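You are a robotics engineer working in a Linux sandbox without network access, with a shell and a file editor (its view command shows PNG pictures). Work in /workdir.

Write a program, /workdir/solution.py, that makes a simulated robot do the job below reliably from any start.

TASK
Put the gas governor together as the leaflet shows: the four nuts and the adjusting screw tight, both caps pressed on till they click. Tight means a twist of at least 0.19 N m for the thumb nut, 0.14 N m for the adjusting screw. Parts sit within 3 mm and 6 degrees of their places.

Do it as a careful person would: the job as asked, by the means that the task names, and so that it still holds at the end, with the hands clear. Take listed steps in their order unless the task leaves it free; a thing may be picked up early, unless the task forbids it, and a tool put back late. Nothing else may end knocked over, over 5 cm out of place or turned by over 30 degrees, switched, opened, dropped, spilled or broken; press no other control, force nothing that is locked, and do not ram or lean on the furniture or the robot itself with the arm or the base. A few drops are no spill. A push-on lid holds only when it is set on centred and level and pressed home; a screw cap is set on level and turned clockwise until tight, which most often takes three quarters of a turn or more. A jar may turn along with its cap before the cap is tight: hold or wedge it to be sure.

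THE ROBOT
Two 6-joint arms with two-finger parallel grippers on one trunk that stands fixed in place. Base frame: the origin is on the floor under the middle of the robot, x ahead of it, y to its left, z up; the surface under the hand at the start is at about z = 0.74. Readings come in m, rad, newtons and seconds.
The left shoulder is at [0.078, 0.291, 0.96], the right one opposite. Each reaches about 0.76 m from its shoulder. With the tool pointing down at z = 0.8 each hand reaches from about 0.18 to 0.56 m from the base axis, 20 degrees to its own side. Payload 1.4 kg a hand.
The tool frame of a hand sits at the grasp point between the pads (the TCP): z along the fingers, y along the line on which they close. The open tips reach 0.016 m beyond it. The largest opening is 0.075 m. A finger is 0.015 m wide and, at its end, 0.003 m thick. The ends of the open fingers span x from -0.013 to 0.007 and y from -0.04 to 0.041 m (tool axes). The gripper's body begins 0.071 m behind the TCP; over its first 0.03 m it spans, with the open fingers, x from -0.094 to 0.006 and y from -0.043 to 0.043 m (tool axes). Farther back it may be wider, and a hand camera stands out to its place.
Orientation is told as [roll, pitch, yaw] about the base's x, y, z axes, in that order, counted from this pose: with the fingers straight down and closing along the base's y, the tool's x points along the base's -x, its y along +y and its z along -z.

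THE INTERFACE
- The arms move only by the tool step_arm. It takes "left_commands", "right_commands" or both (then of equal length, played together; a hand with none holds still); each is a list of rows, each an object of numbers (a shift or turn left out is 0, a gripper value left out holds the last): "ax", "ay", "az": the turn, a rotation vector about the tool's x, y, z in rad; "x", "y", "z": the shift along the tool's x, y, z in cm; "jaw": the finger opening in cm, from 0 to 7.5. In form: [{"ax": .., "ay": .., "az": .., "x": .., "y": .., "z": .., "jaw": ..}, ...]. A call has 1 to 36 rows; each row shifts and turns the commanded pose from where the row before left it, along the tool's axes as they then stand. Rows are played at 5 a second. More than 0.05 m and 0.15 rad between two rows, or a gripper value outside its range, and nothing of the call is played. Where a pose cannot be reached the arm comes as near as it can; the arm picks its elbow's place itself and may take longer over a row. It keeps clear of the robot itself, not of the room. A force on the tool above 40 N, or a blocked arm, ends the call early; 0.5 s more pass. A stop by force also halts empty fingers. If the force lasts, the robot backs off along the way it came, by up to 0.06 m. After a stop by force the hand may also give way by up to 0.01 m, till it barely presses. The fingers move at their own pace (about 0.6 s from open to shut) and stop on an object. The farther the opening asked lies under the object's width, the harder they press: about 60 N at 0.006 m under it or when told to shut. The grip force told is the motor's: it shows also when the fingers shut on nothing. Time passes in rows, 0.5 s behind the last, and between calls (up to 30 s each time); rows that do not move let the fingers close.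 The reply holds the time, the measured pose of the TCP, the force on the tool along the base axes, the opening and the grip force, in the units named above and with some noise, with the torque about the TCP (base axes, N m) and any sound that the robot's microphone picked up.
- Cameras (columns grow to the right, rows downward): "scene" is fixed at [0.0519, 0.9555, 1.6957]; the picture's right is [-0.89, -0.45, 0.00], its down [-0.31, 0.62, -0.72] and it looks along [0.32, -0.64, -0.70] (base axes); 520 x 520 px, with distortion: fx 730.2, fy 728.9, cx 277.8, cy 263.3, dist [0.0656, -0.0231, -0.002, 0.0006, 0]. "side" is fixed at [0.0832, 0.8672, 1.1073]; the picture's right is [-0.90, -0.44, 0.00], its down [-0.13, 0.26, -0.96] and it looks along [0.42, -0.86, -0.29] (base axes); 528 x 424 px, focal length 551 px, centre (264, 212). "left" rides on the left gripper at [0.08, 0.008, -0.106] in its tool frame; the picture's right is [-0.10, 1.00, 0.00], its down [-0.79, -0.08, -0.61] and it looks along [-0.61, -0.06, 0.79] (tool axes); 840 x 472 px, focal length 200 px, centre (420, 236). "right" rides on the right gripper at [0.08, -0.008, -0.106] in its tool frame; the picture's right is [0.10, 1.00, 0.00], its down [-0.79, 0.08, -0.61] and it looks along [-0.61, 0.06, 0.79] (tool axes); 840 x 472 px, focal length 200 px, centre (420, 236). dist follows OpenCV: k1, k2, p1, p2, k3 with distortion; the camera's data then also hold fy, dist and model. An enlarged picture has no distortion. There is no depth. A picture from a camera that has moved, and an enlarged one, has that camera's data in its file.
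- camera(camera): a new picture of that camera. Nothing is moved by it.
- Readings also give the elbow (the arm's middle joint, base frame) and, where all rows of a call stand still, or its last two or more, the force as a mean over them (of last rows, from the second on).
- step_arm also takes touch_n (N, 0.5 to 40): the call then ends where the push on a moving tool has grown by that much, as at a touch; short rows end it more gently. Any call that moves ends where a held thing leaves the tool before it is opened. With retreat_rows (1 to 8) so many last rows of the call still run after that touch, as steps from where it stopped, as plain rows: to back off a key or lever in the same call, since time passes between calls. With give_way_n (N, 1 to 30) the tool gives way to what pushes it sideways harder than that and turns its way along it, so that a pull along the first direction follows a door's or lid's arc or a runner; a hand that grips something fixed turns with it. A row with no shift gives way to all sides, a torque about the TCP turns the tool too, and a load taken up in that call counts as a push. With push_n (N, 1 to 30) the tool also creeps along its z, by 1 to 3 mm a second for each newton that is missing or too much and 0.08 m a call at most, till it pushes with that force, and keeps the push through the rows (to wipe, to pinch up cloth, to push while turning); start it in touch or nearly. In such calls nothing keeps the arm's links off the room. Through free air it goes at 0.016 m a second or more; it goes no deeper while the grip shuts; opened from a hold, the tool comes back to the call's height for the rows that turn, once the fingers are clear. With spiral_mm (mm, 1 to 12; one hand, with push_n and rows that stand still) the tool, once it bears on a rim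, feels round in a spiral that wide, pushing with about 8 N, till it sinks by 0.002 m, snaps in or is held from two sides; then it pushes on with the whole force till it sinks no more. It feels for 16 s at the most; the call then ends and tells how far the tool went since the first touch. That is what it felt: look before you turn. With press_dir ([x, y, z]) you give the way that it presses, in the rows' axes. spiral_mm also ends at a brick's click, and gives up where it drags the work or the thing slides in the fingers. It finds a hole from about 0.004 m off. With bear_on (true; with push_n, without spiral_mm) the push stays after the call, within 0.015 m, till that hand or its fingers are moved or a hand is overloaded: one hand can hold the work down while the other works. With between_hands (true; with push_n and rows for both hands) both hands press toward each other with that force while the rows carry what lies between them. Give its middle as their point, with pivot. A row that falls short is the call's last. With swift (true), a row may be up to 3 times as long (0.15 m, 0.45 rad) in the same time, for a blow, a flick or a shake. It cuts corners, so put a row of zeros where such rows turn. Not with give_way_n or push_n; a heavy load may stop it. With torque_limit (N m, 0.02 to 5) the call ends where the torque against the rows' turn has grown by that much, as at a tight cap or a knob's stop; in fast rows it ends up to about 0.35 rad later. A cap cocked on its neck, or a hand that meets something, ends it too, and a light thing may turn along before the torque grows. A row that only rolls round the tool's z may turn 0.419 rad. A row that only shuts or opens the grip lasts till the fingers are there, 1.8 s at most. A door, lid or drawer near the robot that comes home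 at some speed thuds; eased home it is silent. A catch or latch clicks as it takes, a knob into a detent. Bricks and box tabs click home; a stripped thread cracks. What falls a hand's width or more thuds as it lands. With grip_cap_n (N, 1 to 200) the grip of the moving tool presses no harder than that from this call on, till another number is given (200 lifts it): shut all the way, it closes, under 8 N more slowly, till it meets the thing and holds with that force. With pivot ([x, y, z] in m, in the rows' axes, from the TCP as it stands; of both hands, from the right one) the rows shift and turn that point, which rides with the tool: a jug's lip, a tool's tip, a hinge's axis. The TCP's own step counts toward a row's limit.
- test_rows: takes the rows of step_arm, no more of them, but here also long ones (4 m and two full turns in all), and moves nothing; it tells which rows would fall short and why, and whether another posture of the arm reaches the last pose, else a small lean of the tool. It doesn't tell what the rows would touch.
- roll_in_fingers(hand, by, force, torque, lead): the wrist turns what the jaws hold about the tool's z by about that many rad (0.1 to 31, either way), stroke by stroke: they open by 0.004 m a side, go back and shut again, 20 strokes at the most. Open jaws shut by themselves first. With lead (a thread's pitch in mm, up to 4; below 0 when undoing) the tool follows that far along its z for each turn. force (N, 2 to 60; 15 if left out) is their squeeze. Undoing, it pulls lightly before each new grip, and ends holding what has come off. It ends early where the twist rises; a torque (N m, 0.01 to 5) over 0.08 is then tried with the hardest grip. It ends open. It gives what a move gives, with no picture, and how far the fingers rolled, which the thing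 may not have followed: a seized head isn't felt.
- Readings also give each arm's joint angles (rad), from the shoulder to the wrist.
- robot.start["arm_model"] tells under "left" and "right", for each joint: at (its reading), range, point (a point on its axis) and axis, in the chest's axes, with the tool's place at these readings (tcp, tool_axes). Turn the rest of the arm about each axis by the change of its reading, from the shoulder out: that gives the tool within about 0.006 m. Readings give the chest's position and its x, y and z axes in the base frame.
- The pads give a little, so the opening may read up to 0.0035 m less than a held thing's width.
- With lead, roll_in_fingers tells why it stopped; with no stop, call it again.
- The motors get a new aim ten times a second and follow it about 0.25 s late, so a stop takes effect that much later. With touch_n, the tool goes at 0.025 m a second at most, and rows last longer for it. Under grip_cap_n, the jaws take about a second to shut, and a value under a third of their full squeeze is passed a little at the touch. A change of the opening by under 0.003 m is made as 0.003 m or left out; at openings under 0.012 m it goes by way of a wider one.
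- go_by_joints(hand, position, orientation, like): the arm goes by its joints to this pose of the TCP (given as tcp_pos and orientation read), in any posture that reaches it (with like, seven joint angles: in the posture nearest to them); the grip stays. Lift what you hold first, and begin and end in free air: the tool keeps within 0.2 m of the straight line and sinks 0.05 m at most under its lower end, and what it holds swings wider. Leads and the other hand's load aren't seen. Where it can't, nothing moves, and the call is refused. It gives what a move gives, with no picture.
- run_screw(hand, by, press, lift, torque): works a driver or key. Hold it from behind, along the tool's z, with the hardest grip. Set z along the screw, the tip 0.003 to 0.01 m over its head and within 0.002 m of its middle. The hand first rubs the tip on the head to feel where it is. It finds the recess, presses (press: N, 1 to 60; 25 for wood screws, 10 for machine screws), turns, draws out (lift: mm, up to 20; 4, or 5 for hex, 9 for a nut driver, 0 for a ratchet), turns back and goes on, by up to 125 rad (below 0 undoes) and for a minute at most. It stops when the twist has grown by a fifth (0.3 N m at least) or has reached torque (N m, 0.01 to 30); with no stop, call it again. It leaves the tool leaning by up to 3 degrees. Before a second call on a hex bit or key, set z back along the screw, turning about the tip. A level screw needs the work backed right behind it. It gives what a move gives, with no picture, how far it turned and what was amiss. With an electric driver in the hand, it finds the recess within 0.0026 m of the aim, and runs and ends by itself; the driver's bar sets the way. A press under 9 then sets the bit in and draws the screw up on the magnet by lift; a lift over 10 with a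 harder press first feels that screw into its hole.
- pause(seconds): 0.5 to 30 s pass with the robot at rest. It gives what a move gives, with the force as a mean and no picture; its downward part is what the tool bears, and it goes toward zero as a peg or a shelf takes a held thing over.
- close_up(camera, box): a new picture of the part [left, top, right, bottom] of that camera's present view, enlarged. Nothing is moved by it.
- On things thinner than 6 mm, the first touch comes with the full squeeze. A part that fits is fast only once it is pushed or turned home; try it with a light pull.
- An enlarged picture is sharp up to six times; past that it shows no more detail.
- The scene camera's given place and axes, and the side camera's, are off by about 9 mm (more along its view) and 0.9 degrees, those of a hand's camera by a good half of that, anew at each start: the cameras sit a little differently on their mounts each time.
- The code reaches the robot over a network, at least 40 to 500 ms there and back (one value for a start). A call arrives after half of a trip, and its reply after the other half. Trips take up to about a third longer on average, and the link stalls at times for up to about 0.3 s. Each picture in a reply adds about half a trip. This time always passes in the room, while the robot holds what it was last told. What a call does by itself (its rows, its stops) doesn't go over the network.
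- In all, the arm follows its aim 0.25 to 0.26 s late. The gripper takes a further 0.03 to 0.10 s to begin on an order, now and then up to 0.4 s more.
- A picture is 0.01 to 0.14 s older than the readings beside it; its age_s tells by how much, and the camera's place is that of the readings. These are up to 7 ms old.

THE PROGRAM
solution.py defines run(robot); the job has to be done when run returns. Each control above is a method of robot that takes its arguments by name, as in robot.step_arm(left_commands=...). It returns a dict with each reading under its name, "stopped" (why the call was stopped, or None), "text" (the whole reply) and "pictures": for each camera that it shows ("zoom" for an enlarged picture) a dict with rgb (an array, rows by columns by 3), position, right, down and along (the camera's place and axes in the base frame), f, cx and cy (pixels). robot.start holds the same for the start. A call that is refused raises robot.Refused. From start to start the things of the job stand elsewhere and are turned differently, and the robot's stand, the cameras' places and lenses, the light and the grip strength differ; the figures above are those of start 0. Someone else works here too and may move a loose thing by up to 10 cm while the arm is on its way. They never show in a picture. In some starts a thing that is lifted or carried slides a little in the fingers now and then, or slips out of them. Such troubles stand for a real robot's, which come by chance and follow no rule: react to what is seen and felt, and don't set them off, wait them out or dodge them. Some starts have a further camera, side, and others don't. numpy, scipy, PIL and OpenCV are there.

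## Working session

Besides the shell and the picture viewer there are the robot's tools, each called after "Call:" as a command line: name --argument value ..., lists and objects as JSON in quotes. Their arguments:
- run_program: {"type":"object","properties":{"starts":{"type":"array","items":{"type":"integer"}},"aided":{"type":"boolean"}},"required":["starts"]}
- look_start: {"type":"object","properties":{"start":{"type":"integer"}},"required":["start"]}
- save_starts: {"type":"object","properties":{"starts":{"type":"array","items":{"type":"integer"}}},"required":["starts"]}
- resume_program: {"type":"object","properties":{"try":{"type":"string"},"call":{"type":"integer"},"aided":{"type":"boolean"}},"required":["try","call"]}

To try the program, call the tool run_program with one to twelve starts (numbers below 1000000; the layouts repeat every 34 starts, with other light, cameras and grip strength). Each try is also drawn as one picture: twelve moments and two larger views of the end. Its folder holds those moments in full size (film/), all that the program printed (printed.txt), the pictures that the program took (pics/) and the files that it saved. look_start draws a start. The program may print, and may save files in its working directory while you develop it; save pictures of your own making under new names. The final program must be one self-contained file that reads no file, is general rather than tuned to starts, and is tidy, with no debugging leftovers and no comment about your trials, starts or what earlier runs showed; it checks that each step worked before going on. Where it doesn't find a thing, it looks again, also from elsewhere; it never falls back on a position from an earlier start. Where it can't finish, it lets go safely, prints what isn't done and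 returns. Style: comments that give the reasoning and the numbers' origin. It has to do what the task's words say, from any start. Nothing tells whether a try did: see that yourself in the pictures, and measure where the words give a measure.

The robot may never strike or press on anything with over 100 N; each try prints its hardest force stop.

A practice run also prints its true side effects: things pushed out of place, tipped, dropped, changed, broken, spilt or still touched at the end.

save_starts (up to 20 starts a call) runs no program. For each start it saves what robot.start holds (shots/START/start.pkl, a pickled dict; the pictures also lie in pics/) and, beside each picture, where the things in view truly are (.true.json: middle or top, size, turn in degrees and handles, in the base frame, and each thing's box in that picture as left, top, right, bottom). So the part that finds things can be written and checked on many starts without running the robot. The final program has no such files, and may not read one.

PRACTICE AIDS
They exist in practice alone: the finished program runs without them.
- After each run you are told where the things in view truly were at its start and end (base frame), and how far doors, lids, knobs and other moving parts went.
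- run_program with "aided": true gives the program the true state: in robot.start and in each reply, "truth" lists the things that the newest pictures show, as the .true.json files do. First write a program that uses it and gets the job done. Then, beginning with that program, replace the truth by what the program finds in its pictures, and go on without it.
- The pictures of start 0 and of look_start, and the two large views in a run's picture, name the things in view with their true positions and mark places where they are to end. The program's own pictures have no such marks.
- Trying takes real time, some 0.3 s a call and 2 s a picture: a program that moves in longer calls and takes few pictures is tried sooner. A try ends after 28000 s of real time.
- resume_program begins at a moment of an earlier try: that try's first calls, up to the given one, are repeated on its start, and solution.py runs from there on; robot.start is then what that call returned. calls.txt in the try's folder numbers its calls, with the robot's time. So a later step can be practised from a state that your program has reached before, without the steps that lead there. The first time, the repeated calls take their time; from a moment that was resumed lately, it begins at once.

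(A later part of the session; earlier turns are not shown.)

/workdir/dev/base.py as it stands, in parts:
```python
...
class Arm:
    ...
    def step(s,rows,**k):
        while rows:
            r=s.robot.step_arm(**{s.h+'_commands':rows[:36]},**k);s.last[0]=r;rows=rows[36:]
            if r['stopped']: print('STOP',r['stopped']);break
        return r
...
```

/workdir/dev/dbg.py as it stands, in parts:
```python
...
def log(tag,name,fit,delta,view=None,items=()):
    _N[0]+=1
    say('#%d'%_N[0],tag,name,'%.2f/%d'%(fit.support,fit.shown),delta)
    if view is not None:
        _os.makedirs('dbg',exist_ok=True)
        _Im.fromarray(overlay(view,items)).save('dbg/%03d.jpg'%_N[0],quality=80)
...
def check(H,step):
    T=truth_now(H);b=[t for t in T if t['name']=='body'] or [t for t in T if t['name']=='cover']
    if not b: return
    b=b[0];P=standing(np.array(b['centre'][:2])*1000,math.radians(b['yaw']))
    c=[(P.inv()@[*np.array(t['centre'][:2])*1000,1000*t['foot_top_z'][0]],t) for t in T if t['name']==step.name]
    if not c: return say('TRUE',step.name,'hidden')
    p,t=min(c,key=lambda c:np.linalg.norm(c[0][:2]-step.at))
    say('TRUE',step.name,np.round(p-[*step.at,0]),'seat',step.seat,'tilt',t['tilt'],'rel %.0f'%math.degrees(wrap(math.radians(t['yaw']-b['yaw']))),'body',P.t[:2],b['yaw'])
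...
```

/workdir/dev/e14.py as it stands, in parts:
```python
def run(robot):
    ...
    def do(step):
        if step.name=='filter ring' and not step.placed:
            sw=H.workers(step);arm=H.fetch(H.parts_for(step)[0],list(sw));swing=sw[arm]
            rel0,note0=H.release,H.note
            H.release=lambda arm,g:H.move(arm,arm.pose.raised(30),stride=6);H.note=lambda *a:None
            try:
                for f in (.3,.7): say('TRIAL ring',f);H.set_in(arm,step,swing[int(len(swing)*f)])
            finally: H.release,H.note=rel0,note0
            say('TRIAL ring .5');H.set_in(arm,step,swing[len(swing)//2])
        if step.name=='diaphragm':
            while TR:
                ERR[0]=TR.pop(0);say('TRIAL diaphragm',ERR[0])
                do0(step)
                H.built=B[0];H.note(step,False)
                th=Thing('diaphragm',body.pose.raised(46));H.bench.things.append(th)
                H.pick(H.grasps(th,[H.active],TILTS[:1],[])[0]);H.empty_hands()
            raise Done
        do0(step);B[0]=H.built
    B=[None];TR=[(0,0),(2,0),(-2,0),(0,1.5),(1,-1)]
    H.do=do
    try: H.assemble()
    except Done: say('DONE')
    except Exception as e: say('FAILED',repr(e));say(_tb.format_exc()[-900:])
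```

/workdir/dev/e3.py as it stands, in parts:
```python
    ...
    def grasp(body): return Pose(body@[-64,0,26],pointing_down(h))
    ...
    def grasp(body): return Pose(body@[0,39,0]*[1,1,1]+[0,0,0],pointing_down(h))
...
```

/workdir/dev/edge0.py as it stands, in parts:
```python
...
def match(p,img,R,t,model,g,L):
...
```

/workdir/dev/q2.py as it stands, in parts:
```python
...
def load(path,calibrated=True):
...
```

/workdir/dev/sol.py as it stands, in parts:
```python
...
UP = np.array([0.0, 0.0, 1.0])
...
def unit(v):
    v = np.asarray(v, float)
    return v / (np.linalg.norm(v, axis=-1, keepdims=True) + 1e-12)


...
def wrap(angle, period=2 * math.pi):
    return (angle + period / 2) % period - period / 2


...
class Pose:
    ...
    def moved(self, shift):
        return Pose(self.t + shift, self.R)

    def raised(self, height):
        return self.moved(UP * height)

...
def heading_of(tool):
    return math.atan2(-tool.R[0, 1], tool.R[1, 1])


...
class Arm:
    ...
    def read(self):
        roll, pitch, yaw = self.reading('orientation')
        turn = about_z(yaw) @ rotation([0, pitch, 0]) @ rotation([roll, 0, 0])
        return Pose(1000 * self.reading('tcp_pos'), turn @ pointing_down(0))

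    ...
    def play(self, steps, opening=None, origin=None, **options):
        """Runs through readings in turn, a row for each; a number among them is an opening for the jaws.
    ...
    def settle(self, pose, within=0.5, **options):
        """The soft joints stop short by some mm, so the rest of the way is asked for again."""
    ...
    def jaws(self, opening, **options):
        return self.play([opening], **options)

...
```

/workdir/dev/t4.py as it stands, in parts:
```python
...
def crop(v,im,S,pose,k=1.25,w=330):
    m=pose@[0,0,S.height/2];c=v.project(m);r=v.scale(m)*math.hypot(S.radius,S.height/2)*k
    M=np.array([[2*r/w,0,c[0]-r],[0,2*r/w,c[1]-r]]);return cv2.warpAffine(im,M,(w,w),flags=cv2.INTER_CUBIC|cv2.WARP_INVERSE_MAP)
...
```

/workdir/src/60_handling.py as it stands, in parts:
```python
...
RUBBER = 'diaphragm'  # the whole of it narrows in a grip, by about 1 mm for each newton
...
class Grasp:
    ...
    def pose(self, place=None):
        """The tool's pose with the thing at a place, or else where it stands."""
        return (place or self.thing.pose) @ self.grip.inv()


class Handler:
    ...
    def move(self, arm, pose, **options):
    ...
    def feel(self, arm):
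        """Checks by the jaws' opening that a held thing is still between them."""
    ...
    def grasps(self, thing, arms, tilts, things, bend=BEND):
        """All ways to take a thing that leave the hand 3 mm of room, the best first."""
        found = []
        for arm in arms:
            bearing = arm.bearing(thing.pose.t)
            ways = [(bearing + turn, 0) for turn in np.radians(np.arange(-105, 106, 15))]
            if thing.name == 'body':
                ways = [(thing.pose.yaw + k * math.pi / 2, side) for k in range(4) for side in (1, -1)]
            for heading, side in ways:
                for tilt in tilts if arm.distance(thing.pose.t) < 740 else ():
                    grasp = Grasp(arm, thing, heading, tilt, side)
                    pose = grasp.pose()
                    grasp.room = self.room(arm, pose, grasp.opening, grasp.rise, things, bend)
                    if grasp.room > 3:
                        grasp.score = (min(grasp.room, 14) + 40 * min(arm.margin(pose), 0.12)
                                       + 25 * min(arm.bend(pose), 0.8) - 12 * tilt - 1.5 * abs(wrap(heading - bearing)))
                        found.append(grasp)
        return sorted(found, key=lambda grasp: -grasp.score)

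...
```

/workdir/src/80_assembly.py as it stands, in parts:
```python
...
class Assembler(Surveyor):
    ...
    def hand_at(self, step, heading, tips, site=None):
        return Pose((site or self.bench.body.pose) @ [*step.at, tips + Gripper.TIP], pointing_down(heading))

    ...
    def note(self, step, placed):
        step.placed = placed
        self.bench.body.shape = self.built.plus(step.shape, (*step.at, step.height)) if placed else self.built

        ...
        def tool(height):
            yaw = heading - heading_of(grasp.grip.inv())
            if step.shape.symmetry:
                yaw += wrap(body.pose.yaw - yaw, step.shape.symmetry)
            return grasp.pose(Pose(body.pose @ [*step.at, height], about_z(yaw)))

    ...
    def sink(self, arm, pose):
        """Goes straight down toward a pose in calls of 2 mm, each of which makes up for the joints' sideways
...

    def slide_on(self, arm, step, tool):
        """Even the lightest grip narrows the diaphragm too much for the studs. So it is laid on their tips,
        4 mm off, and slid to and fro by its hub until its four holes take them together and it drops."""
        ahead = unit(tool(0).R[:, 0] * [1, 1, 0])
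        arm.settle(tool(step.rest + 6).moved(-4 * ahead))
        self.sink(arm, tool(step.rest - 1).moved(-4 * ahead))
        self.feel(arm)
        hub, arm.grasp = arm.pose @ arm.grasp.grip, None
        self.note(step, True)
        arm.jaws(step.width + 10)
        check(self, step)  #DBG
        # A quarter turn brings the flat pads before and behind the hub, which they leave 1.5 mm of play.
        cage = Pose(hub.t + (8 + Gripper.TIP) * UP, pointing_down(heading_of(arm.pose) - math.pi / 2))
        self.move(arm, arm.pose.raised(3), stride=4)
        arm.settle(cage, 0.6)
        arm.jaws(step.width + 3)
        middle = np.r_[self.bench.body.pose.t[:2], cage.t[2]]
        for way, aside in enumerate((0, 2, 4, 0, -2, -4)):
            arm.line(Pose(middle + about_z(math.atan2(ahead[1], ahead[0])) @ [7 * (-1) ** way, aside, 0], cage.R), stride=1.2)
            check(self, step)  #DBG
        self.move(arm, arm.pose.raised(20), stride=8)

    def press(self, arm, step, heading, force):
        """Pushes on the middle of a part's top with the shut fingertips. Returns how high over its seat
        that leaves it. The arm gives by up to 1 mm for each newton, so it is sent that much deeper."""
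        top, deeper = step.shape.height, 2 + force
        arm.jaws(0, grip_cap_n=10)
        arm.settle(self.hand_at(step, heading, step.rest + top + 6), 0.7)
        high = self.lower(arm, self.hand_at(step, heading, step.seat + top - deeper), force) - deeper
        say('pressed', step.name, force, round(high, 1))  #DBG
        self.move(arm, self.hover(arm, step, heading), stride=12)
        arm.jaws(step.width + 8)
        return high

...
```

Call:
run_program --starts '[0,5,3,4]' --aided true

```text
start 0: the program ran to its end; ended at 1037 s after 856 calls; force stops 0; side effects: none; picture: runs/038_start0/film.png
truly, at the start (base frame, m): governor body middle [0.5, 0.113, 0.775], turned -97.0 degrees; filter ring middle [0.297, 0.059, 0.756], turned 43.0 degrees; valve spindle middle [0.408, 0.408, 0.762], turned 124.0 degrees; diaphragm middle [0.504, 0.297, 0.75], turned 113.0 degrees; spring middle [0.367, 0.097, 0.759], turned -91.0 degrees; spring button middle [0.373, 0.141, 0.747], turned -89.0 degrees; governor cover middle [0.47, -0.093, 0.775], turned -90.0 degrees; thumb nut middle [0.613, 0.149, 0.746], turned 26.0 degrees; thumb nut middle [0.446, -0.003, 0.746], turned 119.0 degrees; thumb nut middle [0.546, -0.19, 0.746], turned 40.0 degrees; thumb nut middle [0.622, 0.092, 0.746], turned 66.0 degrees; adjusting screw middle [0.351, -0.039, 0.752], turned 51.0 degrees; dust cap middle [0.37, -0.223, 0.753], turned -128.0 degrees; test point cap middle [0.483, 0.474, 0.749], turned 118.0 degrees
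truly, at the end (base frame, m): governor body middle [0.363, 0.279, 0.775], turned 87.0 degrees; filter ring middle [0.362, 0.279, 0.768], turned 82.0 degrees; valve spindle middle [0.363, 0.279, 0.774], turned 102.0 degrees; diaphragm middle [0.354, 0.473, 0.75], turned 31.0 degrees; spring middle [0.367, 0.097, 0.759], turned -91.0 degrees; spring button middle [0.373, 0.141, 0.747], turned -89.0 degrees; governor cover middle [0.47, -0.093, 0.775], turned -90.0 degrees; thumb nut middle [0.613, 0.149, 0.746], turned 26.0 degrees; thumb nut middle [0.446, -0.003, 0.746], turned 119.0 degrees; thumb nut middle [0.546, -0.19, 0.746], turned 40.0 degrees; thumb nut middle [0.622, 0.092, 0.746], turned 66.0 degrees; adjusting screw middle [0.351, -0.039, 0.752], turned 51.0 degrees; dust cap middle [0.37, -0.223, 0.753], turned -128.0 degrees; test point cap middle [0.483, 0.474, 0.749], turned 118.0 degrees; swirl disc middle [0.445, 0.72, 0.791], turned -90.0 degrees; swirl disc rest middle [0.445, 0.72, 0.745], turned -90.0 degrees

start 5: the program ran to its end; ended at 957 s after 934 calls; force stops 0; side effects: none; picture: runs/038_start5/film.png
truly, at the start (base frame, m): governor body middle [0.55, -0.053, 0.775], turned 17.0 degrees; filter ring middle [0.411, 0.129, 0.756], turned 14.0 degrees; valve spindle middle [0.331, 0.251, 0.762], turned 90.0 degrees; diaphragm middle [0.597, 0.346, 0.75], turned 25.0 degrees; spring middle [0.427, -0.032, 0.759], turned -90.0 degrees; spring button middle [0.474, 0.175, 0.747], turned 38.0 degrees; governor cover middle [0.406, -0.317, 0.775], turned -86.0 degrees; thumb nut middle [0.375, 0.016, 0.746], turned -91.0 degrees; thumb nut middle [0.524, -0.164, 0.746], turned 37.0 degrees; thumb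 nut middle [0.632, -0.237, 0.746], turned 114.0 degrees; thumb nut middle [0.304, -0.02, 0.746], turned 117.0 degrees; adjusting screw middle [0.53, 0.104, 0.752], turned -108.0 degrees; dust cap middle [0.517, -0.232, 0.753], turned 75.0 degrees; test point cap middle [0.359, 0.14, 0.749], turned 130.0 degrees
truly, at the end (base frame, m): governor body middle [0.433, 0.317, 0.775], turned 93.0 degrees; filter ring middle [0.433, 0.317, 0.768], turned 46.0 degrees; valve spindle middle [0.433, 0.317, 0.774], turned 107.0 degrees; diaphragm middle [0.382, 0.504, 0.75], turned 33.0 degrees; spring middle [0.427, -0.032, 0.759], turned -90.0 degrees; spring button middle [0.474, 0.175, 0.747], turned 38.0 degrees; governor cover middle [0.406, -0.317, 0.775], turned -86.0 degrees; thumb nut middle [0.375, 0.016, 0.746], turned -91.0 degrees; thumb nut middle [0.524, -0.164, 0.746], turned 37.0 degrees; thumb nut middle [0.632, -0.237, 0.746], turned 114.0 degrees; thumb nut middle [0.304, -0.02, 0.746], turned 117.0 degrees; adjusting screw middle [0.53, 0.104, 0.752], turned -108.0 degrees; dust cap middle [0.517, -0.232, 0.753], turned 75.0 degrees; test point cap middle [0.359, 0.14, 0.749], turned 130.0 degrees; swirl disc middle [0.495, 0.62, 0.791], turned -90.0 degrees; swirl disc rest middle [0.495, 0.62, 0.745], turned -90.0 degrees

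start 3: the program ran to its end; ended at 1199 s after 912 calls; force stops 0; side effects: none; picture: runs/038_start3/film.png
truly, at the start (base frame, m): governor body middle [0.286, 0.168, 0.775], turned -34.0 degrees; filter ring middle [0.269, 0.288, 0.756], turned -76.0 degrees; valve spindle middle [0.391, 0.477, 0.762], turned -64.0 degrees; diaphragm middle [0.535, 0.479, 0.75], turned -93.0 degrees; spring middle [0.409, 0.367, 0.759], turned 169.0 degrees; spring button middle [0.241, 0.422, 0.747], turned 63.0 degrees; governor cover middle [0.477, 0.014, 0.775], turned -76.0 degrees; thumb nut middle [0.348, -0.048, 0.746], turned -141.0 degrees; thumb nut middle [0.252, 0.028, 0.746], turned -143.0 degrees; thumb nut middle [0.385, 0.019, 0.746], turned 170.0 degrees; thumb nut middle [0.516, 0.191, 0.746], turned 91.0 degrees; adjusting screw middle [0.288, -0.164, 0.752], turned -101.0 degrees; dust cap middle [0.461, -0.099, 0.753], turned -160.0 degrees; test point cap middle [0.465, 0.348, 0.749], turned 155.0 degrees; governor leaflet middle [0.697, 0.181, 0.873], turned -88.0 degrees
truly, at the end (base frame, m): governor body middle [0.341, 0.172, 0.775], turned -25.0 degrees; filter ring middle [0.341, 0.172, 0.768], turned -37.0 degrees; valve spindle middle [0.341, 0.172, 0.774], turned -119.0 degrees; diaphragm middle [0.352, 0.488, 0.75], turned 33.0 degrees; spring middle [0.409, 0.367, 0.759], turned 169.0 degrees; spring button middle [0.241, 0.422, 0.747], turned 63.0 degrees; governor cover middle [0.477, 0.014, 0.775], turned -76.0 degrees; thumb nut middle [0.348, -0.048, 0.746], turned -141.0 degrees; thumb nut middle [0.252, 0.028, 0.746], turned -143.0 degrees; thumb nut middle [0.385, 0.019, 0.746], turned 170.0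 degrees; thumb nut middle [0.516, 0.191, 0.746], turned 91.0 degrees; adjusting screw middle [0.288, -0.164, 0.752], turned -101.0 degrees; dust cap middle [0.461, -0.099, 0.753], turned -160.0 degrees; test point cap middle [0.465, 0.348, 0.749], turned 155.0 degrees; swirl disc middle [0.395, 0.82, 0.791], turned -90.0 degrees; swirl disc rest middle [0.395, 0.82, 0.745], turned -90.0 degrees

start 4: the program ran to its end; ended at 893 s after 860 calls; force stops 0; side effects: none; picture: runs/038_start4/film.png
truly, at the start (base frame, m): governor body middle [0.441, 0.26, 0.775], turned -91.0 degrees; filter ring middle [0.55, 0.287, 0.756], turned -154.0 degrees; valve spindle middle [0.55, 0.473, 0.762], turned -130.0 degrees; diaphragm middle [0.292, 0.179, 0.75], turned 156.0 degrees; spring middle [0.358, 0.445, 0.759], turned -105.0 degrees; spring button middle [0.25, 0.312, 0.747], turned -68.0 degrees; governor cover middle [0.594, 0.102, 0.775], turned -84.0 degrees; thumb nut middle [0.621, 0.208, 0.746], turned -51.0 degrees; thumb nut middle [0.43, -0.071, 0.746], turned 168.0 degrees; thumb nut middle [0.559, -0.151, 0.746], turned 110.0 degrees; thumb nut middle [0.476, 0.02, 0.746], turned 31.0 degrees; adjusting screw middle [0.616, -0.055, 0.752], turned 38.0 degrees; dust cap middle [0.431, 0.126, 0.753], turned 125.0 degrees; test point cap middle [0.38, 0.38, 0.749], turned -104.0 degrees
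truly, at the end (base frame, m): governor body middle [0.441, 0.26, 0.775], turned -91.0 degrees; filter ring middle [0.441, 0.26, 0.768], turned -72.0 degrees; valve spindle middle [0.44, 0.26, 0.774], turned -158.0 degrees; diaphragm middle [0.321, 0.058, 0.75], turned -128.0 degrees; spring middle [0.358, 0.445, 0.759], turned -105.0 degrees; spring button middle [0.25, 0.312, 0.747], turned -68.0 degrees; governor cover middle [0.594, 0.102, 0.775], turned -84.0 degrees; thumb nut middle [0.621, 0.208, 0.746], turned -51.0 degrees; thumb nut middle [0.43, -0.071, 0.746], turned 168.0 degrees; thumb nut middle [0.559, -0.151, 0.746], turned 110.0 degrees; thumb nut middle [0.476, 0.02, 0.746], turned 31.0 degrees; adjusting screw middle [0.616, -0.055, 0.752], turned 38.0 degrees; dust cap middle [0.431, 0.126, 0.753], turned 125.0 degrees; test point cap middle [0.38, 0.38, 0.749], turned -104.0 degrees
```

```bash
cd /workdir; for s in 0 5 3 4; do echo == $s; python3 - runs/038_start$s/log.txt <<'EOF'
import sys,re
out=''
for l in open(sys.argv[1]):
    if l.startswith('TRIAL'): out+='\n'+l.strip()[6:]+':'
    elif l.startswith('ends'): out+=' '+re.sub(r'\s+',' ',l[l.index('['):].strip())
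    elif l.startswith('TRUE diaph'):
        m=re.match(r'TRUE diaphragm \[(.*?)\].*tilt (\S+) rel (\S+)',l);v=[round(float(x)) for x in m.group(1).split()]
        out+=' (%d,%d,%d%s r%d)'%(*v,' T'+m.group(2) if m.group(2)!='0' else '',(int(m.group(3))+45)%90-45) if v[2]!=46 or m.group(2)!='0' else ' ok'
    elif l.startswith(('pressed','TROUBLE','FAILED','DONE','  STOP')) or 'caught' in l: out+=' |'+l.strip()[:70]
print(out)
EOF
done; grep -c calibrate runs/038_start5/log.txt; grep "calibrate left" runs/038_start5/log.txt; grep -m22 "sink\|^ends" runs/038_start0/log.txt
```

```text
== 0

ring 0.3: [-0.24 0.54 -1.50] [0 0]
ring 0.7: [-0.63 -0.29 13.75] [0 0] [ 0.55 -0.78 -3.44] [0.80 0.00]
ring .5: [ 0.18 0.82 -2.74] [0 0] [-0.29 -0.47 -1.54] [0 0]
diaphragm (0, 0): (3,-3,70 r-1) ok ok ok ok ok ok |pressed diaphragm 5 -0.4 ok
diaphragm (2, 0): (4,1,70 r0) ok ok ok ok ok ok |pressed diaphragm 5 -0.1 ok
diaphragm (-2, 0): (0,-3,70 r0) ok ok ok ok ok ok |pressed diaphragm 5 0.7 ok
diaphragm (0, 1.5): (1,-3,70 r1) ok ok ok ok ok ok |pressed diaphragm 5 -0.1 ok
diaphragm (1, -1): (5,0,70 r-1) ok ok ok ok ok ok |pressed diaphragm 5 0.1 ok |DONE
== 5

ring 0.3: [-0.12 -0.19 13.12] [0 0] [ 0.57 -0.16 12.80] [0.80 0.00] [-0.20 0.56 -3.00] [0.25 0.76]
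ring 0.7: [-0.05 -0.37 13.75] [0 0] [ 1.17 -0.01 -1.69] [0.80 0.00]
ring .5: [-1.10 -0.90 14.64] [0 0] [ 0.08 0.31 -1.99] [0.80 0.00] [ 0.28 -0.36 -1.52] [0 0]
diaphragm (0, 0): (2,-5,70 r0) ok ok ok ok ok ok |pressed diaphragm 5 -1.0 ok
diaphragm (2, 0): (4,0,70 r0) ok ok ok ok ok ok |pressed diaphragm 5 -0.6 ok
diaphragm (-2, 0): (5,-8,46 T18 r0) (5,-8,46 T18 r0) (5,-8,46 T18 r0) (4,-8,46 T18 r0) (4,-8,46 T18 r0) (3,-9,46 T18 r0) (3,-9,46 T18 r0) |pressed diaphragm 5 14.3 |#104 caught diaphragm 0.75/304 [ 1.48 -8.03 60.52 17.72] |TROUBLE the diaphragm does not sit right 715.8
diaphragm (0, 1.5): (1,-4,70 r1) ok ok ok ok ok ok |pressed diaphragm 5 -1.0 ok
diaphragm (1, -1): (6,-1,70 r-1) ok ok ok ok ok ok |pressed diaphragm 5 -0.8 ok |DONE
== 3

ring 0.3: [ 0.95 0.41 -2.41] [0 0]
ring 0.7: [-0.58 0.19 -1.56] [0 0]
ring .5: [-0.17 -0.25 -2.98] [0 0] [ 0.50 -0.09 -0.77] [0 0]
diaphragm (0, 0): (2,1,70 r0) ok ok ok ok ok ok |pressed diaphragm 5 0.4 ok
diaphragm (2, 0): (3,6,70 r0) (0,5,70 r0) (0,5,70 r0) (-1,5,70 r0) (1,6,70 r0) (-1,6,70 r0) (0,7,70 r0) |pressed diaphragm 5 23.1 |#91 caught diaphragm 0.67/313 [ 2.56  2.94 70.36  0.29] |TROUBLE the diaphragm does not sit right 752.3
diaphragm (-2, 0): (4,-1,70 r0) ok ok ok ok ok ok |pressed diaphragm 5 -0.1 ok
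diaphragm (0, 1.5): (4,2,70 r2) (0,0,46 T4 r1) ok ok ok ok ok |pressed diaphragm 5 0.2 ok
diaphragm (1, -1): (0,5,70 r-1) ok ok ok ok ok ok |pressed diaphragm 5 0.0 ok |DONE
== 4

ring 0.3: [ 0.25 0.15 -2.75] [0 0]
ring 0.7: [ 0.11 0.56 14.41] [0 0] [ 1.11 -0.22 -2.62] [0.80 0.00]
ring .5: [-0.66 -0.14 -4.83] [0 0] [-0.78 -0.68 -1.62] [0 0]
diaphragm (0, 0): (-4,1,70 r0) ok ok ok ok ok ok |pressed diaphragm 5 -0.1 ok
diaphragm (2, 0): (-2,4,70 r0) (-3,0,70 r1) (-3,0,70 r1) (-3,-1,70 r1) (-3,1,70 r1) (-3,1,70 r1) (-3,2,70 r1) |pressed diaphragm 5 22.6 |#84 caught diaphragm 0.67/317 [-0.79  2.12 70.23  0.09] |TROUBLE the diaphragm does not sit right 537.9
diaphragm (-2, 0): (3,5,70 r0) ok ok ok ok ok ok |pressed diaphragm 5 1.4 ok
diaphragm (0, 1.5): (0,4,70 r2) ok ok ok ok ok ok |pressed diaphragm 5 0.2 ok
diaphragm (1, -1): (0,5,70 r-1) ok ok ok ok ok ok |pressed diaphragm 5 1.1 ok |DONE
14
#9 calibrate left 0.74/529 [18.83  2.93 13.50]
#10 calibrate left 0.75/522 [-4.54  2.05 -6.22]
#11 calibrate left 0.77/532 [3.26 1.84 4.76]
#12 calibrate left 0.79/506 [0.08 0.20 0.22]
#13 calibrate left 0.77/511 [ 0.52 -3.39  6.52]
#14 calibrate left 0.75/522 [-0.89 -2.19  0.90]
#15 calibrate left 0.76/529 [ 0.11 -0.27 -1.11]
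  sink [ 0.70  0.25 21.82] [0.80 0.70 0.10] 
  sink [ 0.19  0.24 18.81] [-1.30  0.30  0.00] 
  sink [ 0.29 -0.37 18.10] [-0.40 -0.70  1.50] 
  sink [-0.13 -0.17 15.80] [-1.70  0.20  0.20] 
  sink [ 0.26 -0.05 13.50] [0.00 0.10 0.30] 
  sink [ 0.05 -0.36 11.70] [1.50 0.50 0.10] 
  sink [-0.68  0.45  9.13] [ 0.60 -0.70  0.10] 
  sink [ 0.02 -0.06  7.78] [-1.20  0.40  0.30] 
  sink [ 0.41 -0.47  5.67] [ 0.10 -0.10  0.70] 
  sink [ 0.59 -0.27  3.47] [0.50 0.40 0.00] 
  sink [-0.24  0.54  0.50] [-0.50 -0.10  0.90] 
ends filter ring [-0.24  0.54 -1.50] [0 0]
  sink [ 0.69  0.72 21.77] [-1.70  0.10  0.60] 
  sink [ 0.38  0.62 19.68] [ 0.80 -0.30  0.10] 
  sink [-0.33  0.01 17.48] [-0.40  0.30  1.20] 
  sink [-0.84 -0.59 15.86] [-1.10  0.00 -0.70] 
  sink [-0.74  0.02 15.76] [0.50 0.70 0.20] !
  sink [-1.04  0.62 15.97] [ 0.20  0.50 -0.40] !
  sink [-0.63 -0.29 15.75] [-1.70  0.20  2.00] 
ends filter ring [-0.63 -0.29 13.75] [0 0]
  sink [ 0.37  0.32 19.17] [-1.80  0.20  1.20] 
  sink [-0.74  0.12 16.56] [-0.40 -0.40 -0.10] 
```

```bash
cd /workdir && for a in "3 (2, 0)" "4 (2, 0)" "5 (-2, 0)" "0 (2, 0)"; do s=${a%% *}; t=${a#* }; echo "== $a"; grep -F -A60 "TRIAL diaphragm $t" runs/038_start$s/log.txt | awk '/^TRUE/{print; exit} {print}' | grep -v "lower\|^STEP" | cut -c1-110 | tail -14; done; python3 - <<'EOF'
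import re,glob,numpy as np
E=[]
for f in glob.glob('/workdir/runs/038_start*/log.txt'):
    prev=None
    for l in open(f):
        if l.startswith('  sink'):
            v=[float(x) for x in re.findall(r'-?\d+\.\d+',l)[:3]]
            if prev is not None: E.append((np.hypot(v[0],v[1]),prev[2]-v[2],'!' in l))
            prev=v
        else: prev=None
E=np.array(E);print(len(E),np.percentile(E[:,0],[25,50,75,90]),np.percentile(E[:,1],[5,25,50,75,95]),E[:,2].mean())
EOF
```

```text
== 3 (2, 0)
TRIAL diaphragm (2, 0)
#85 observe diaphragm 0.66/310 [ 0.29 -0.46 -0.36]
#86 observe diaphragm 0.65/307 [ 0.23 -0.19  0.21]
t677 l shut p [349.82 489.68 760.97] F [0.70 0.00 0.70] w22.2 g17 
#87 inspect diaphragm 0.68/272 [-0.19 -0.09  0.64 -0.40 -0.02  0.05]
#88 inspect diaphragm 0.69/273 [-0.05 -0.07  0.00  0.06  0.09  0.01]
#89 observe body 0.61/649 [-0.56  1.09 -0.44]
#90 inspect diaphragm 0.68/273 [-0.13  0.03  0.16 -0.12 -0.02  0.00]
  sink [-0.66  0.36  5.30] [ 0.10 -0.80 -0.70] 
  sink [-0.99 -0.39  3.22] [-1.10  0.10  0.50] 
  sink [-0.30 -0.22  1.55] [-0.60  0.60 -0.70] 
  sink [-0.20  0.13  0.70] [-0.70  1.10 -0.20] !
  sink [-0.30  0.31  0.34] [ 0.90  0.70 -0.10] !
TRUE diaphragm [ 3.00  6.00 70.00] seat 46 tilt 0 rel -90 body [341.00 172.00] -25.0
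== 4 (2, 0)
TRIAL diaphragm (2, 0)
#78 observe diaphragm 0.66/315 [ 0.50  0.23 -0.46]
#79 observe diaphragm 0.63/308 [-0.29 -0.02  0.01]
t480 l shut p [321.31  54.43 762.43] F [-0.30  0.70  0.60] w26.0 g2 
#80 inspect diaphragm 0.67/276 [-0.96 -0.01  0.68  0.07 -0.10 -0.22]
#81 inspect diaphragm 0.66/276 [-0.10 -0.01  0.23 -0.09 -0.01  0.05]
#82 observe body 0.59/630 [-0.42  0.35 -0.09]
#83 inspect diaphragm 0.62/278 [ 0.34 -0.03 -0.18  0.02 -0.28 -0.11]
  sink [-0.70  0.34  5.14] [ 0.60  1.00 -1.00] 
  sink [-0.72 -0.85  2.63] [0.40 0.20 0.30] 
  sink [ 0.47 -0.26  2.12] [-0.20  0.60  0.30] 
  sink [-0.03  0.14  0.73] [-2.60 -0.50  1.90] 
  sink [0.07 0.14 0.43] [-0.60  0.50  4.90] 
TRUE diaphragm [-2.00  4.00 70.00] seat 46 tilt 0 rel 0 body [441.00 260.00] -91.0
== 5 (-2, 0)
TRIAL diaphragm (-2, 0)
#98 observe diaphragm 0.64/319 [-0.49  0.53 -0.03]
#99 observe diaphragm 0.62/313 [-0.30  0.26 -0.13]
t658 l shut p [378.54 505.82 758.76] F [ 1.70 -0.10 -0.30] w22.2 g4 
#100 inspect diaphragm 0.60/276 [-0.23  0.77  0.11  0.02  0.82  0.06]
#101 inspect diaphragm 0.62/277 [ 0.27 -0.08 -0.05 -0.39 -0.31 -0.10]
#102 observe body 0.67/667 [2.22 0.75 1.01]
#103 inspect diaphragm 0.68/277 [-0.01 -0.01  0.00  0.00  0.03  0.03]
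  sink [ 0.01 -0.06  6.64] [ 0.10 -0.20 -1.20] 
  sink [-1.89 -0.61  2.92] [-1.40 -0.70 -0.90] 
  sink [ 1.00 -0.02  2.84] [-0.60 -0.10 -0.60] 
  sink [0.23 0.24 0.68] [0.40 0.10 1.10] 
TRUE diaphragm [ 5.00 -8.00 46.00] seat 46 tilt 18 rel -180 body [433.00 317.00] 93.0
== 0 (2, 0)
TRIAL diaphragm (2, 0)
#79 observe diaphragm 0.59/320 [-0.39  0.74 -0.50]
#80 observe diaphragm 0.57/311 [ 0.34 -0.77 -0.19]
t579 l shut p [348.42 474.26 760.89] F [0.60 1.10 0.20] w24.1 g3 
#81 inspect diaphragm 0.55/279 [-0.93 -0.14  0.77 -1.15 -0.16 -0.04]
#82 inspect diaphragm 0.60/282 [ 0.07  0.20 -0.34 -0.42  0.35 -0.24]
#83 observe body 0.59/655 [ 1.02 -0.24  0.46]
#84 inspect diaphragm 0.56/280 [-0.34 -0.21  0.57  0.58 -0.15  0.24]
  sink [-0.63  0.54  5.36] [-1.60 -0.20 -0.10] 
  sink [0.37 0.34 3.51] [-1.00 -0.10 -0.10] 
  sink [0.06 0.14 1.61] [-0.40  0.80  0.20] 
  sink [ 0.46 -0.37  0.21] [-0.70  0.50  1.00] 
TRUE diaphragm [ 4.00  1.00 70.00] seat 46 tilt 0 rel -180 body [363.00 279.00] 87.0
320 [0.31940804 0.50867435 0.74074242 1.00046458] [0.0665 1.2975 1.82   2.33   2.991 ] 0.096875
```

```bash
cd /workdir && ls runs/038_start3/state; grep -F -A70 "TRIAL diaphragm (2, 0)" runs/038_start3/log.txt | grep -E "lower|caught|>>" | cut -c1-120| head; grep -n "" runs/038_start3/calls.txt | awk '$2>695 && $2<750' | head -50 | cut -c1-100 | tr '\n' ';'
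```

```text
0221.pkl
0267.pkl
0405.pkl
0474.pkl
0752.pkl
t671 l lower p [350.05 490.37 764.01] F [-0.90 -0.50 -0.20] w38.9 g0 
t672 l lower p [350.22 490.50 761.17] F [-0.30  0.00  0.00] w38.9 g0 
t746 l lower p [341.55 175.46 844.65] F [-0.10  0.10  0.90] w0.0 g0 stopped in row 7 (left hand): the force on the tool 
t747 l lower p [342.16 175.15 843.60] F [-1.10 -0.10  4.30] w0.0 g0 stopped in row 5 (left hand): the force on the tool 
t749 l lower p [342.05 174.72 844.05] F [-0.10  0.40  3.40] w0.0 g0 stopped in row 3 (left hand): the force on the tool 
#91 caught diaphragm 0.67/313 [ 2.56  2.94 70.36  0.29]
t765 l lower p [344.24 177.61 830.58] F [-0.30 -0.80  0.80] w38.9 g0 
t783 l lower p [349.52 488.93 760.75] F [0.90 0.70 1.70] w22.6 g5 stopped in row 8 (left hand): the force on the tool ch
t785 l lower p [349.21 489.16 760.39] F [-0.40  0.40 -0.20] w22.6 g6 stopped in row 3 (left hand): the force on the tool
t801 l lower p [350.45 490.05 761.12] F [-0.40  0.60  0.60] w38.5 g0 
536:536 695.8 s step_arm;537:537 696.8 s step_arm;538:538 697.9 s step_arm;539:539 698.9 s step_arm;540:540 700.7 s step_arm;541:541 702.0 s step_arm;542:542 703.3 s pause;543:543 704.4 s step_arm;544:544 704.8 s camera;545:545 706.0 s step_arm;546:546 709.4 s step_arm;547:547 710.4 s step_arm;548:548 711.4 s step_arm;549:549 712.4 s step_arm;550:550 713.6 s step_arm;551:551 716.4 s step_arm;552:552 716.8 s camera;553:553 720.1 s step_arm;554:554 720.4 s camera;555:555 723.5 s step_arm;556:556 724.1 s camera;557:557 727.0 s step_arm;558:558 727.4 s camera;559:559 730.3 s step_arm;560:560 730.5 s camera;561:561 733.5 s step_arm;562:562 733.9 s camera;563:563 735.4 s step_arm;564:564 738.0 s step_arm;565:565 741.2 s step_arm;566:566 742.2 s step_arm;567:567 743.2 s step_arm;568:568 745.5 s step_arm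;569:569 747.2 s step_arm;570:570 748.6 s step_arm;571:571 749.8 s step_arm;
```

```bash
cd /workdir && ls runs/038_start3/pics | awk -F_ '$1>540 && $1<566' | tr '\n' ' '; ls runs/038_start3/pics | wc -l;  ls runs/038_start3/pics | tail -3
```

```text
542_left.json 542_left.png 543_zoom.json 543_zoom.png 552_zoom.json 552_zoom.png 557_left.json 557_left.png 560_zoom.json 560_zoom.png 565_zoom.json 565_zoom.png 430
966_zoom.png
974_zoom.json
974_zoom.png
```

```bash
cd /workdir && cat runs/038_start3/pics/557_left.json | head -c 400; echo; ls runs/038_start3/pics | grep png | awk -F_ '$1>566 && $1<620' | tr '\n' ' '
```

```text
{"position": [0.295, 0.448, 0.9673], "right": [-0.4527, 0.8916, -0.0058], "down": [0.7617, 0.3901, 0.5173], "along": [0.4635, 0.2298, -0.8558], "f": 200.3, "cx": 420.0, "cy": 236.0, "age_s": 0.052}
574_zoom.png 578_zoom.png 579_zoom.png 583_zoom.png 596_left.png 604_left.png 606_left.png 608_left.png 610_left.png 612_left.png 615_left.png 
```

```bash
cd /workdir/runs/038_start3/pics && python3 - <<'EOF'
import json
from PIL import Image
ims=[]
for n in (596,604,606,608,610,612):
    j=json.load(open(f'{n}_left.json'));print(n,j['position'],j['right'])
    ims.append(Image.open(f'{n}_left.png').crop((300,150,540,400)).resize((480,500),Image.LANCZOS))
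M=Image.new('RGB',(1440,1000))
for i,im in enumerate(ims): M.paste(im,(480*(i%3),500*(i//3)))
M.save('/tmp/m.jpg',quality=85)
EOF
```

```text
596 [0.2888, 0.219, 0.9465] [0.5104, 0.8599, -0.0133]
604 [0.393, 0.2487, 0.9368] [0.8526, -0.5144, -0.0925]
606 [0.3988, 0.2455, 0.9382] [0.8549, -0.504, -0.1233]
608 [0.3915, 0.2458, 0.9377] [0.8546, -0.5103, -0.096]
610 [0.3986, 0.2471, 0.9385] [0.857, -0.5034, -0.1103]
612 [0.3953, 0.251, 0.9373] [0.8532, -0.5124, -0.0973]
```

View /tmp/m.jpg

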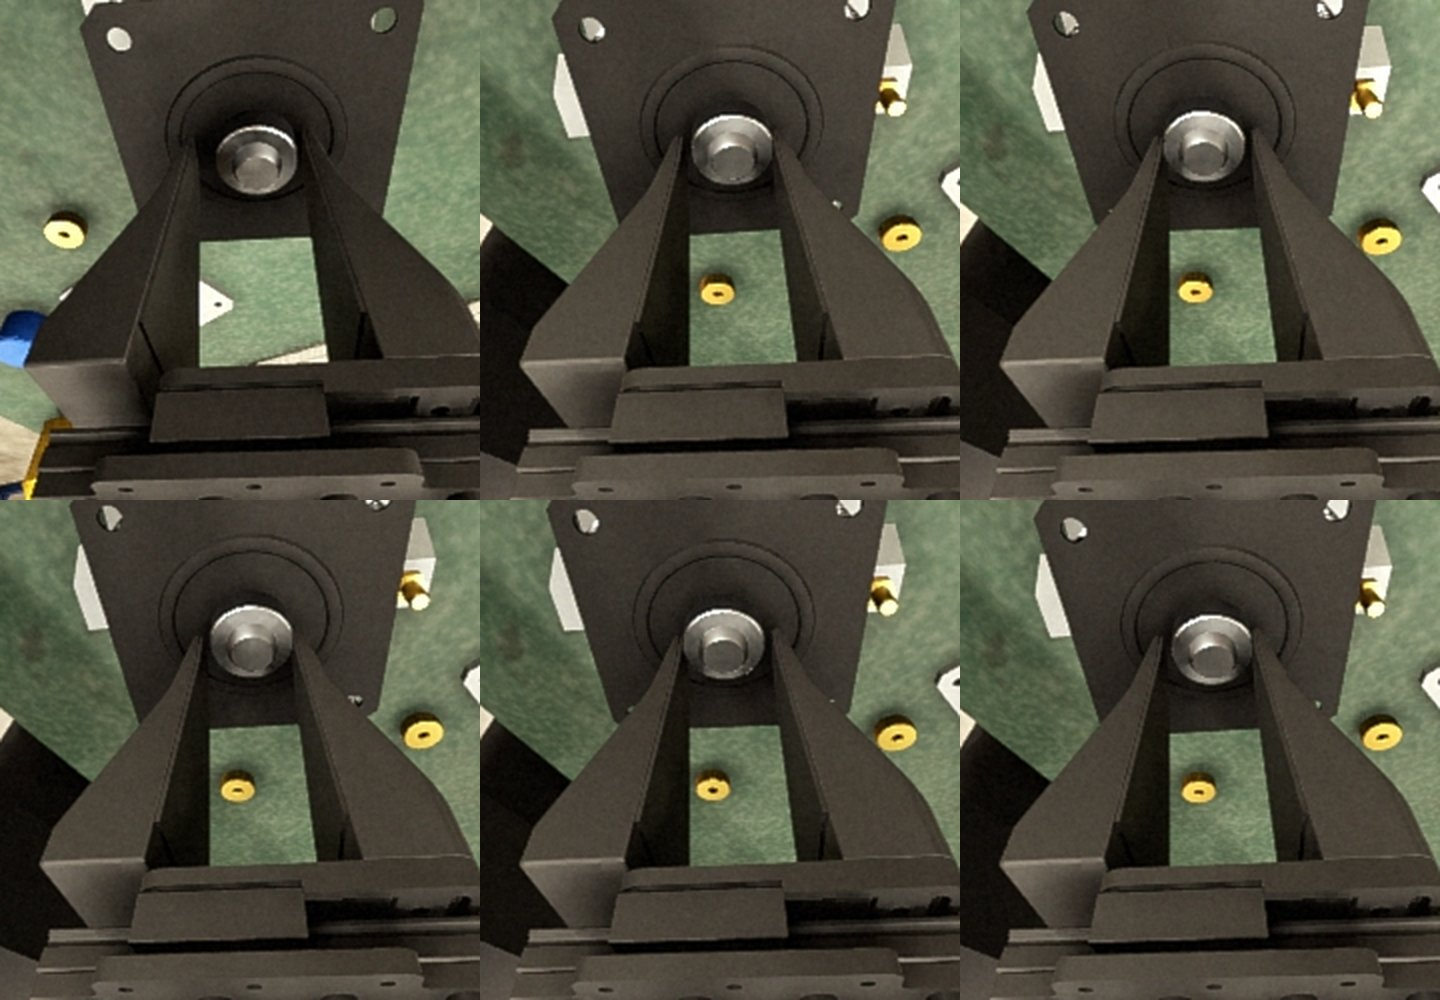

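```bash
cd /workdir && python3 - <<'EOF'
def sub(p,a,b):
    s=open(p).read();assert s.count(a)==1,(p,a,s.count(a));open(p,'w').write(s.replace(a,b))
p='src/80_assembly.py'
s=open(p).read()
a=s.index("    def slide_on(self");b=s.index("    def press(self")
s=s[:a]+'''    def slide_on(self, arm, step, tool):
        """Even the lightest grip narrows the diaphragm too much for the studs. So it is laid on their tips,
        4 mm off, and slid to and fro by its hub until its four holes take them together and it drops."""
        ahead = unit(tool(0).R[:, 0] * [1, 1, 0])
        start = tool(step.rest).moved(-4 * ahead)
        arm.settle(start.raised(6))
        self.sink(arm, start.raised(-1))
        self.feel(arm)
        arm.grasp = None
        self.note(step, True)
        # Let go all at once, it would still be narrow enough to tip. The pads then centre it again.
        arm.play([arm.opening + 3.2] + [arm.read] * 4 + [step.width + 10])
        check(self, step)  #DBG
        arm.settle(start.raised(3))
        arm.play([step.width + 0.5, arm.read, step.width + 10])
        check(self, step)  #DBG
        # A quarter turn brings the flat pads before and behind the hub, which they leave 1.5 mm of play.
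        cage = self.hand_at(step, heading_of(start) - math.pi / 2, step.rest + 8)
        arm.settle(cage.moved(-4 * ahead), 0.6)
        arm.jaws(step.width + 3)
        for way, aside in enumerate((0, 2.5, 4.5, 0, -2.5, -4.5)):
            arm.settle(cage.moved(6.5 * (-1) ** way * ahead + aside * np.cross(UP, ahead)), 1.2, stride=1.2)
            check(self, step)  #DBG
        self.move(arm, arm.pose.raised(20), stride=8)

'''+s[b:]
open(p,'w').write(s)
sub('src/60_handling.py',"""                        found.append(grasp)
""","""                        if thing.name == RUBBER:  # narrowed along a side, it still spans the studs
                            grasp.score -= 12 * abs(wrap(heading - thing.pose.yaw, math.pi / 2))
                        found.append(grasp)
""")
s=open('dev/e14.py').read()
s=s.replace("for f in (.3,.7):","for f in ():").replace("TR=[(0,0),(2,0),(-2,0),(0,1.5),(1,-1)]","TR=[(0,0),(2,0),(-2,0),(3,0),(-2.5,-1),(1,2)]")
open('dev/e14.py','w').write(s)
EOF
cat > tools/dia.py <<'EOF'
import sys,re,glob
for f in sorted(glob.glob(f'/workdir/runs/{sys.argv[1]}_start*/log.txt')):
  out='== '+f.split('/')[-2]
  for l in open(f):
    if l.startswith('TRIAL'): out+='\n'+l.strip()[6:]+':'
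    elif l.startswith('ends'): out+=' '+re.sub(r'\s+',' ',l[l.index('['):].strip())
    elif l.startswith('TRUE diaph'):
        m=re.match(r'TRUE diaphragm \[(.*?)\].*tilt (\S+) rel (\S+)',l);v=[round(float(x)) for x in m.group(1).split()]
        out+=' (%d,%d,%d%s r%d)'%(*v,' T'+m.group(2) if m.group(2)!='0' else '',(int(m.group(3))+45)%90-45) if v[2]!=46 or m.group(2)!='0' else ' ok'
    elif l.startswith(('pressed','TROUBLE','FAILED','DONE','  STOP')) or 'caught' in l: out+=' |'+l.strip()[:70].replace('pressed diaphragm 5','p')
  print(out)
EOF
python3 dev/build.py dev/dbg.py dev/e14.py && python3 -c "import solution"
```

```text
(no output)
```

Call:
run_program --starts '[1,3,4,13]' --aided true

```text
start 1: the program ran to its end; ended at 1196 s after 892 calls; force stops 0; side effects: none; picture: runs/039_start1/film.png
truly, at the start (base frame, m): governor body middle [0.393, 0.178, 0.775], turned 1.0 degrees; filter ring middle [0.526, 0.104, 0.756], turned 89.0 degrees; valve spindle middle [0.354, 0.289, 0.762], turned 125.0 degrees; diaphragm middle [0.517, 0.475, 0.75], turned 162.0 degrees; spring middle [0.399, 0.414, 0.759], turned -131.0 degrees; spring button middle [0.325, 0.46, 0.747], turned 71.0 degrees; governor cover middle [0.559, -0.095, 0.775], turned -9.0 degrees; thumb nut middle [0.523, 0.174, 0.746], turned -158.0 degrees; thumb nut middle [0.431, 0.035, 0.746], turned -108.0 degrees; thumb nut middle [0.635, 0.248, 0.746], turned -136.0 degrees; thumb nut middle [0.495, 0.024, 0.746], turned 76.0 degrees; adjusting screw middle [0.332, -0.098, 0.752], turned 24.0 degrees; dust cap middle [0.657, 0.117, 0.753], turned -80.0 degrees; test point cap middle [0.488, 0.344, 0.749], turned 53.0 degrees
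truly, at the end (base frame, m): governor body middle [0.393, 0.178, 0.775], turned 1.0 degrees; filter ring middle [0.393, 0.179, 0.768], turned -168.0 degrees; valve spindle middle [0.393, 0.178, 0.774], turned 87.0 degrees; diaphragm middle [0.395, 0.189, 0.812], turned 5.0 degrees; spring middle [0.399, 0.414, 0.759], turned -131.0 degrees; spring button middle [0.325, 0.46, 0.747], turned 71.0 degrees; governor cover middle [0.559, -0.095, 0.775], turned -9.0 degrees; thumb nut middle [0.523, 0.174, 0.746], turned -158.0 degrees; thumb nut middle [0.431, 0.035, 0.746], turned -108.0 degrees; thumb nut middle [0.635, 0.248, 0.746], turned -136.0 degrees; thumb nut middle [0.495, 0.024, 0.746], turned 76.0 degrees; adjusting screw middle [0.332, -0.098, 0.752], turned 24.0 degrees; dust cap middle [0.657, 0.117, 0.753], turned -80.0 degrees; test point cap middle [0.488, 0.344, 0.749], turned 53.0 degrees; governor leaflet middle [0.833, 0.215, 0.873], turned -91.0 degrees

start 3: the program ran to its end; ended at 1336 s after 990 calls; force stops 0; side effects: none; picture: runs/039_start3/film.png
truly, at the start (base frame, m): governor body middle [0.286, 0.168, 0.775], turned -34.0 degrees; filter ring middle [0.269, 0.288, 0.756], turned -76.0 degrees; valve spindle middle [0.391, 0.477, 0.762], turned -64.0 degrees; diaphragm middle [0.535, 0.479, 0.75], turned -93.0 degrees; spring middle [0.409, 0.367, 0.759], turned 169.0 degrees; spring button middle [0.241, 0.422, 0.747], turned 63.0 degrees; governor cover middle [0.477, 0.014, 0.775], turned -76.0 degrees; thumb nut middle [0.348, -0.048, 0.746], turned -141.0 degrees; thumb nut middle [0.252, 0.028, 0.746], turned -143.0 degrees; thumb nut middle [0.385, 0.019, 0.746], turned 170.0 degrees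; thumb nut middle [0.516, 0.191, 0.746], turned 91.0 degrees; adjusting screw middle [0.288, -0.164, 0.752], turned -101.0 degrees; dust cap middle [0.461, -0.099, 0.753], turned -160.0 degrees; test point cap middle [0.465, 0.348, 0.749], turned 155.0 degrees; governor leaflet middle [0.697, 0.181, 0.873], turned -88.0 degrees
truly, at the end (base frame, m): governor body middle [0.339, 0.172, 0.775], turned -24.0 degrees; filter ring middle [0.34, 0.172, 0.768], turned -37.0 degrees; valve spindle middle [0.339, 0.172, 0.774], turned -119.0 degrees; diaphragm middle [0.35, 0.488, 0.75], turned -147.0 degrees; spring middle [0.409, 0.367, 0.759], turned 169.0 degrees; spring button middle [0.241, 0.422, 0.747], turned 63.0 degrees; governor cover middle [0.477, 0.014, 0.775], turned -76.0 degrees; thumb nut middle [0.348, -0.048, 0.746], turned -141.0 degrees; thumb nut middle [0.252, 0.028, 0.746], turned -143.0 degrees; thumb nut middle [0.385, 0.019, 0.746], turned 170.0 degrees; thumb nut middle [0.516, 0.191, 0.746], turned 91.0 degrees; adjusting screw middle [0.288, -0.164, 0.752], turned -101.0 degrees; dust cap middle [0.461, -0.099, 0.753], turned -160.0 degrees; test point cap middle [0.465, 0.348, 0.749], turned 155.0 degrees; swirl disc middle [0.395, 0.82, 0.791], turned -90.0 degrees; swirl disc rest middle [0.395, 0.82, 0.745], turned -90.0 degrees

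start 4: the program ran to its end; ended at 1054 s after 998 calls; force stops 0; side effects: none; picture: runs/039_start4/film.png
truly, at the start (base frame, m): governor body middle [0.441, 0.26, 0.775], turned -91.0 degrees; filter ring middle [0.55, 0.287, 0.756], turned -154.0 degrees; valve spindle middle [0.55, 0.473, 0.762], turned -130.0 degrees; diaphragm middle [0.292, 0.179, 0.75], turned 156.0 degrees; spring middle [0.358, 0.445, 0.759], turned -105.0 degrees; spring button middle [0.25, 0.312, 0.747], turned -68.0 degrees; governor cover middle [0.594, 0.102, 0.775], turned -84.0 degrees; thumb nut middle [0.621, 0.208, 0.746], turned -51.0 degrees; thumb nut middle [0.43, -0.071, 0.746], turned 168.0 degrees; thumb nut middle [0.559, -0.151, 0.746], turned 110.0 degrees; thumb nut middle [0.476, 0.02, 0.746], turned 31.0 degrees; adjusting screw middle [0.616, -0.055, 0.752], turned 38.0 degrees; dust cap middle [0.431, 0.126, 0.753], turned 125.0 degrees; test point cap middle [0.38, 0.38, 0.749], turned -104.0 degrees
truly, at the end (base frame, m): governor body middle [0.441, 0.26, 0.775], turned -91.0 degrees; filter ring middle [0.44, 0.26, 0.768], turned -68.0 degrees; valve spindle middle [0.441, 0.26, 0.774], turned -155.0 degrees; diaphragm middle [0.319, 0.058, 0.75], turned -129.0 degrees; spring middle [0.358, 0.445, 0.759], turned -105.0 degrees; spring button middle [0.25, 0.312, 0.747], turned -68.0 degrees; governor cover middle [0.594, 0.102, 0.775], turned -84.0 degrees; thumb nut middle [0.621, 0.208, 0.746], turned -51.0 degrees; thumb nut middle [0.43, -0.071, 0.746], turned 168.0 degrees; thumb nut middle [0.559, -0.151, 0.746], turned 110.0 degrees; thumb nut middle [0.476, 0.02, 0.746], turned 31.0 degrees; adjusting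 screw middle [0.616, -0.055, 0.752], turned 38.0 degrees; dust cap middle [0.431, 0.126, 0.753], turned 125.0 degrees; test point cap middle [0.38, 0.38, 0.749], turned -104.0 degrees

start 13: the program ran to its end; ended at 1236 s after 853 calls; force stops 0; side effects: none; picture: runs/039_start13/film.png
truly, at the start (base frame, m): governor body middle [0.478, 0.166, 0.775], turned -88.0 degrees; filter ring middle [0.519, 0.513, 0.756], turned -24.0 degrees; valve spindle middle [0.37, 0.118, 0.762], turned 70.0 degrees; diaphragm middle [0.511, 0.352, 0.75], turned 106.0 degrees; spring middle [0.376, 0.395, 0.759], turned -82.0 degrees; spring button middle [0.283, 0.371, 0.747], turned 105.0 degrees; governor cover middle [0.543, -0.047, 0.775], turned 145.0 degrees; thumb nut middle [0.353, -0.008, 0.746], turned 119.0 degrees; thumb nut middle [0.292, 0.29, 0.746], turned 25.0 degrees; thumb nut middle [0.287, -0.157, 0.746], turned -101.0 degrees; thumb nut middle [0.266, 0.026, 0.746], turned -104.0 degrees; adjusting screw middle [0.623, 0.154, 0.752], turned -80.0 degrees; dust cap middle [0.552, -0.172, 0.753], turned 116.0 degrees; test point cap middle [0.425, 0.295, 0.749], turned 168.0 degrees
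truly, at the end (base frame, m): governor body middle [0.433, 0.196, 0.775], turned -15.0 degrees; filter ring middle [0.433, 0.195, 0.768], turned 43.0 degrees; valve spindle middle [0.434, 0.195, 0.774], turned 87.0 degrees; diaphragm middle [0.434, 0.2, 0.808], turned -105.0 degrees; spring middle [0.376, 0.395, 0.759], turned -82.0 degrees; spring button middle [0.283, 0.371, 0.747], turned 105.0 degrees; governor cover middle [0.543, -0.047, 0.775], turned 145.0 degrees; thumb nut middle [0.353, -0.008, 0.746], turned 119.0 degrees; thumb nut middle [0.292, 0.29, 0.746], turned 25.0 degrees; thumb nut middle [0.287, -0.157, 0.746], turned -101.0 degrees; thumb nut middle [0.266, 0.026, 0.746], turned -104.0 degrees; adjusting screw middle [0.623, 0.154, 0.752], turned -80.0 degrees; dust cap middle [0.552, -0.172, 0.753], turned 116.0 degrees; test point cap middle [0.425, 0.295, 0.749], turned 168.0 degrees; parts bin middle [0.77, -0.16, 0.8], turned -88.0 degrees
```

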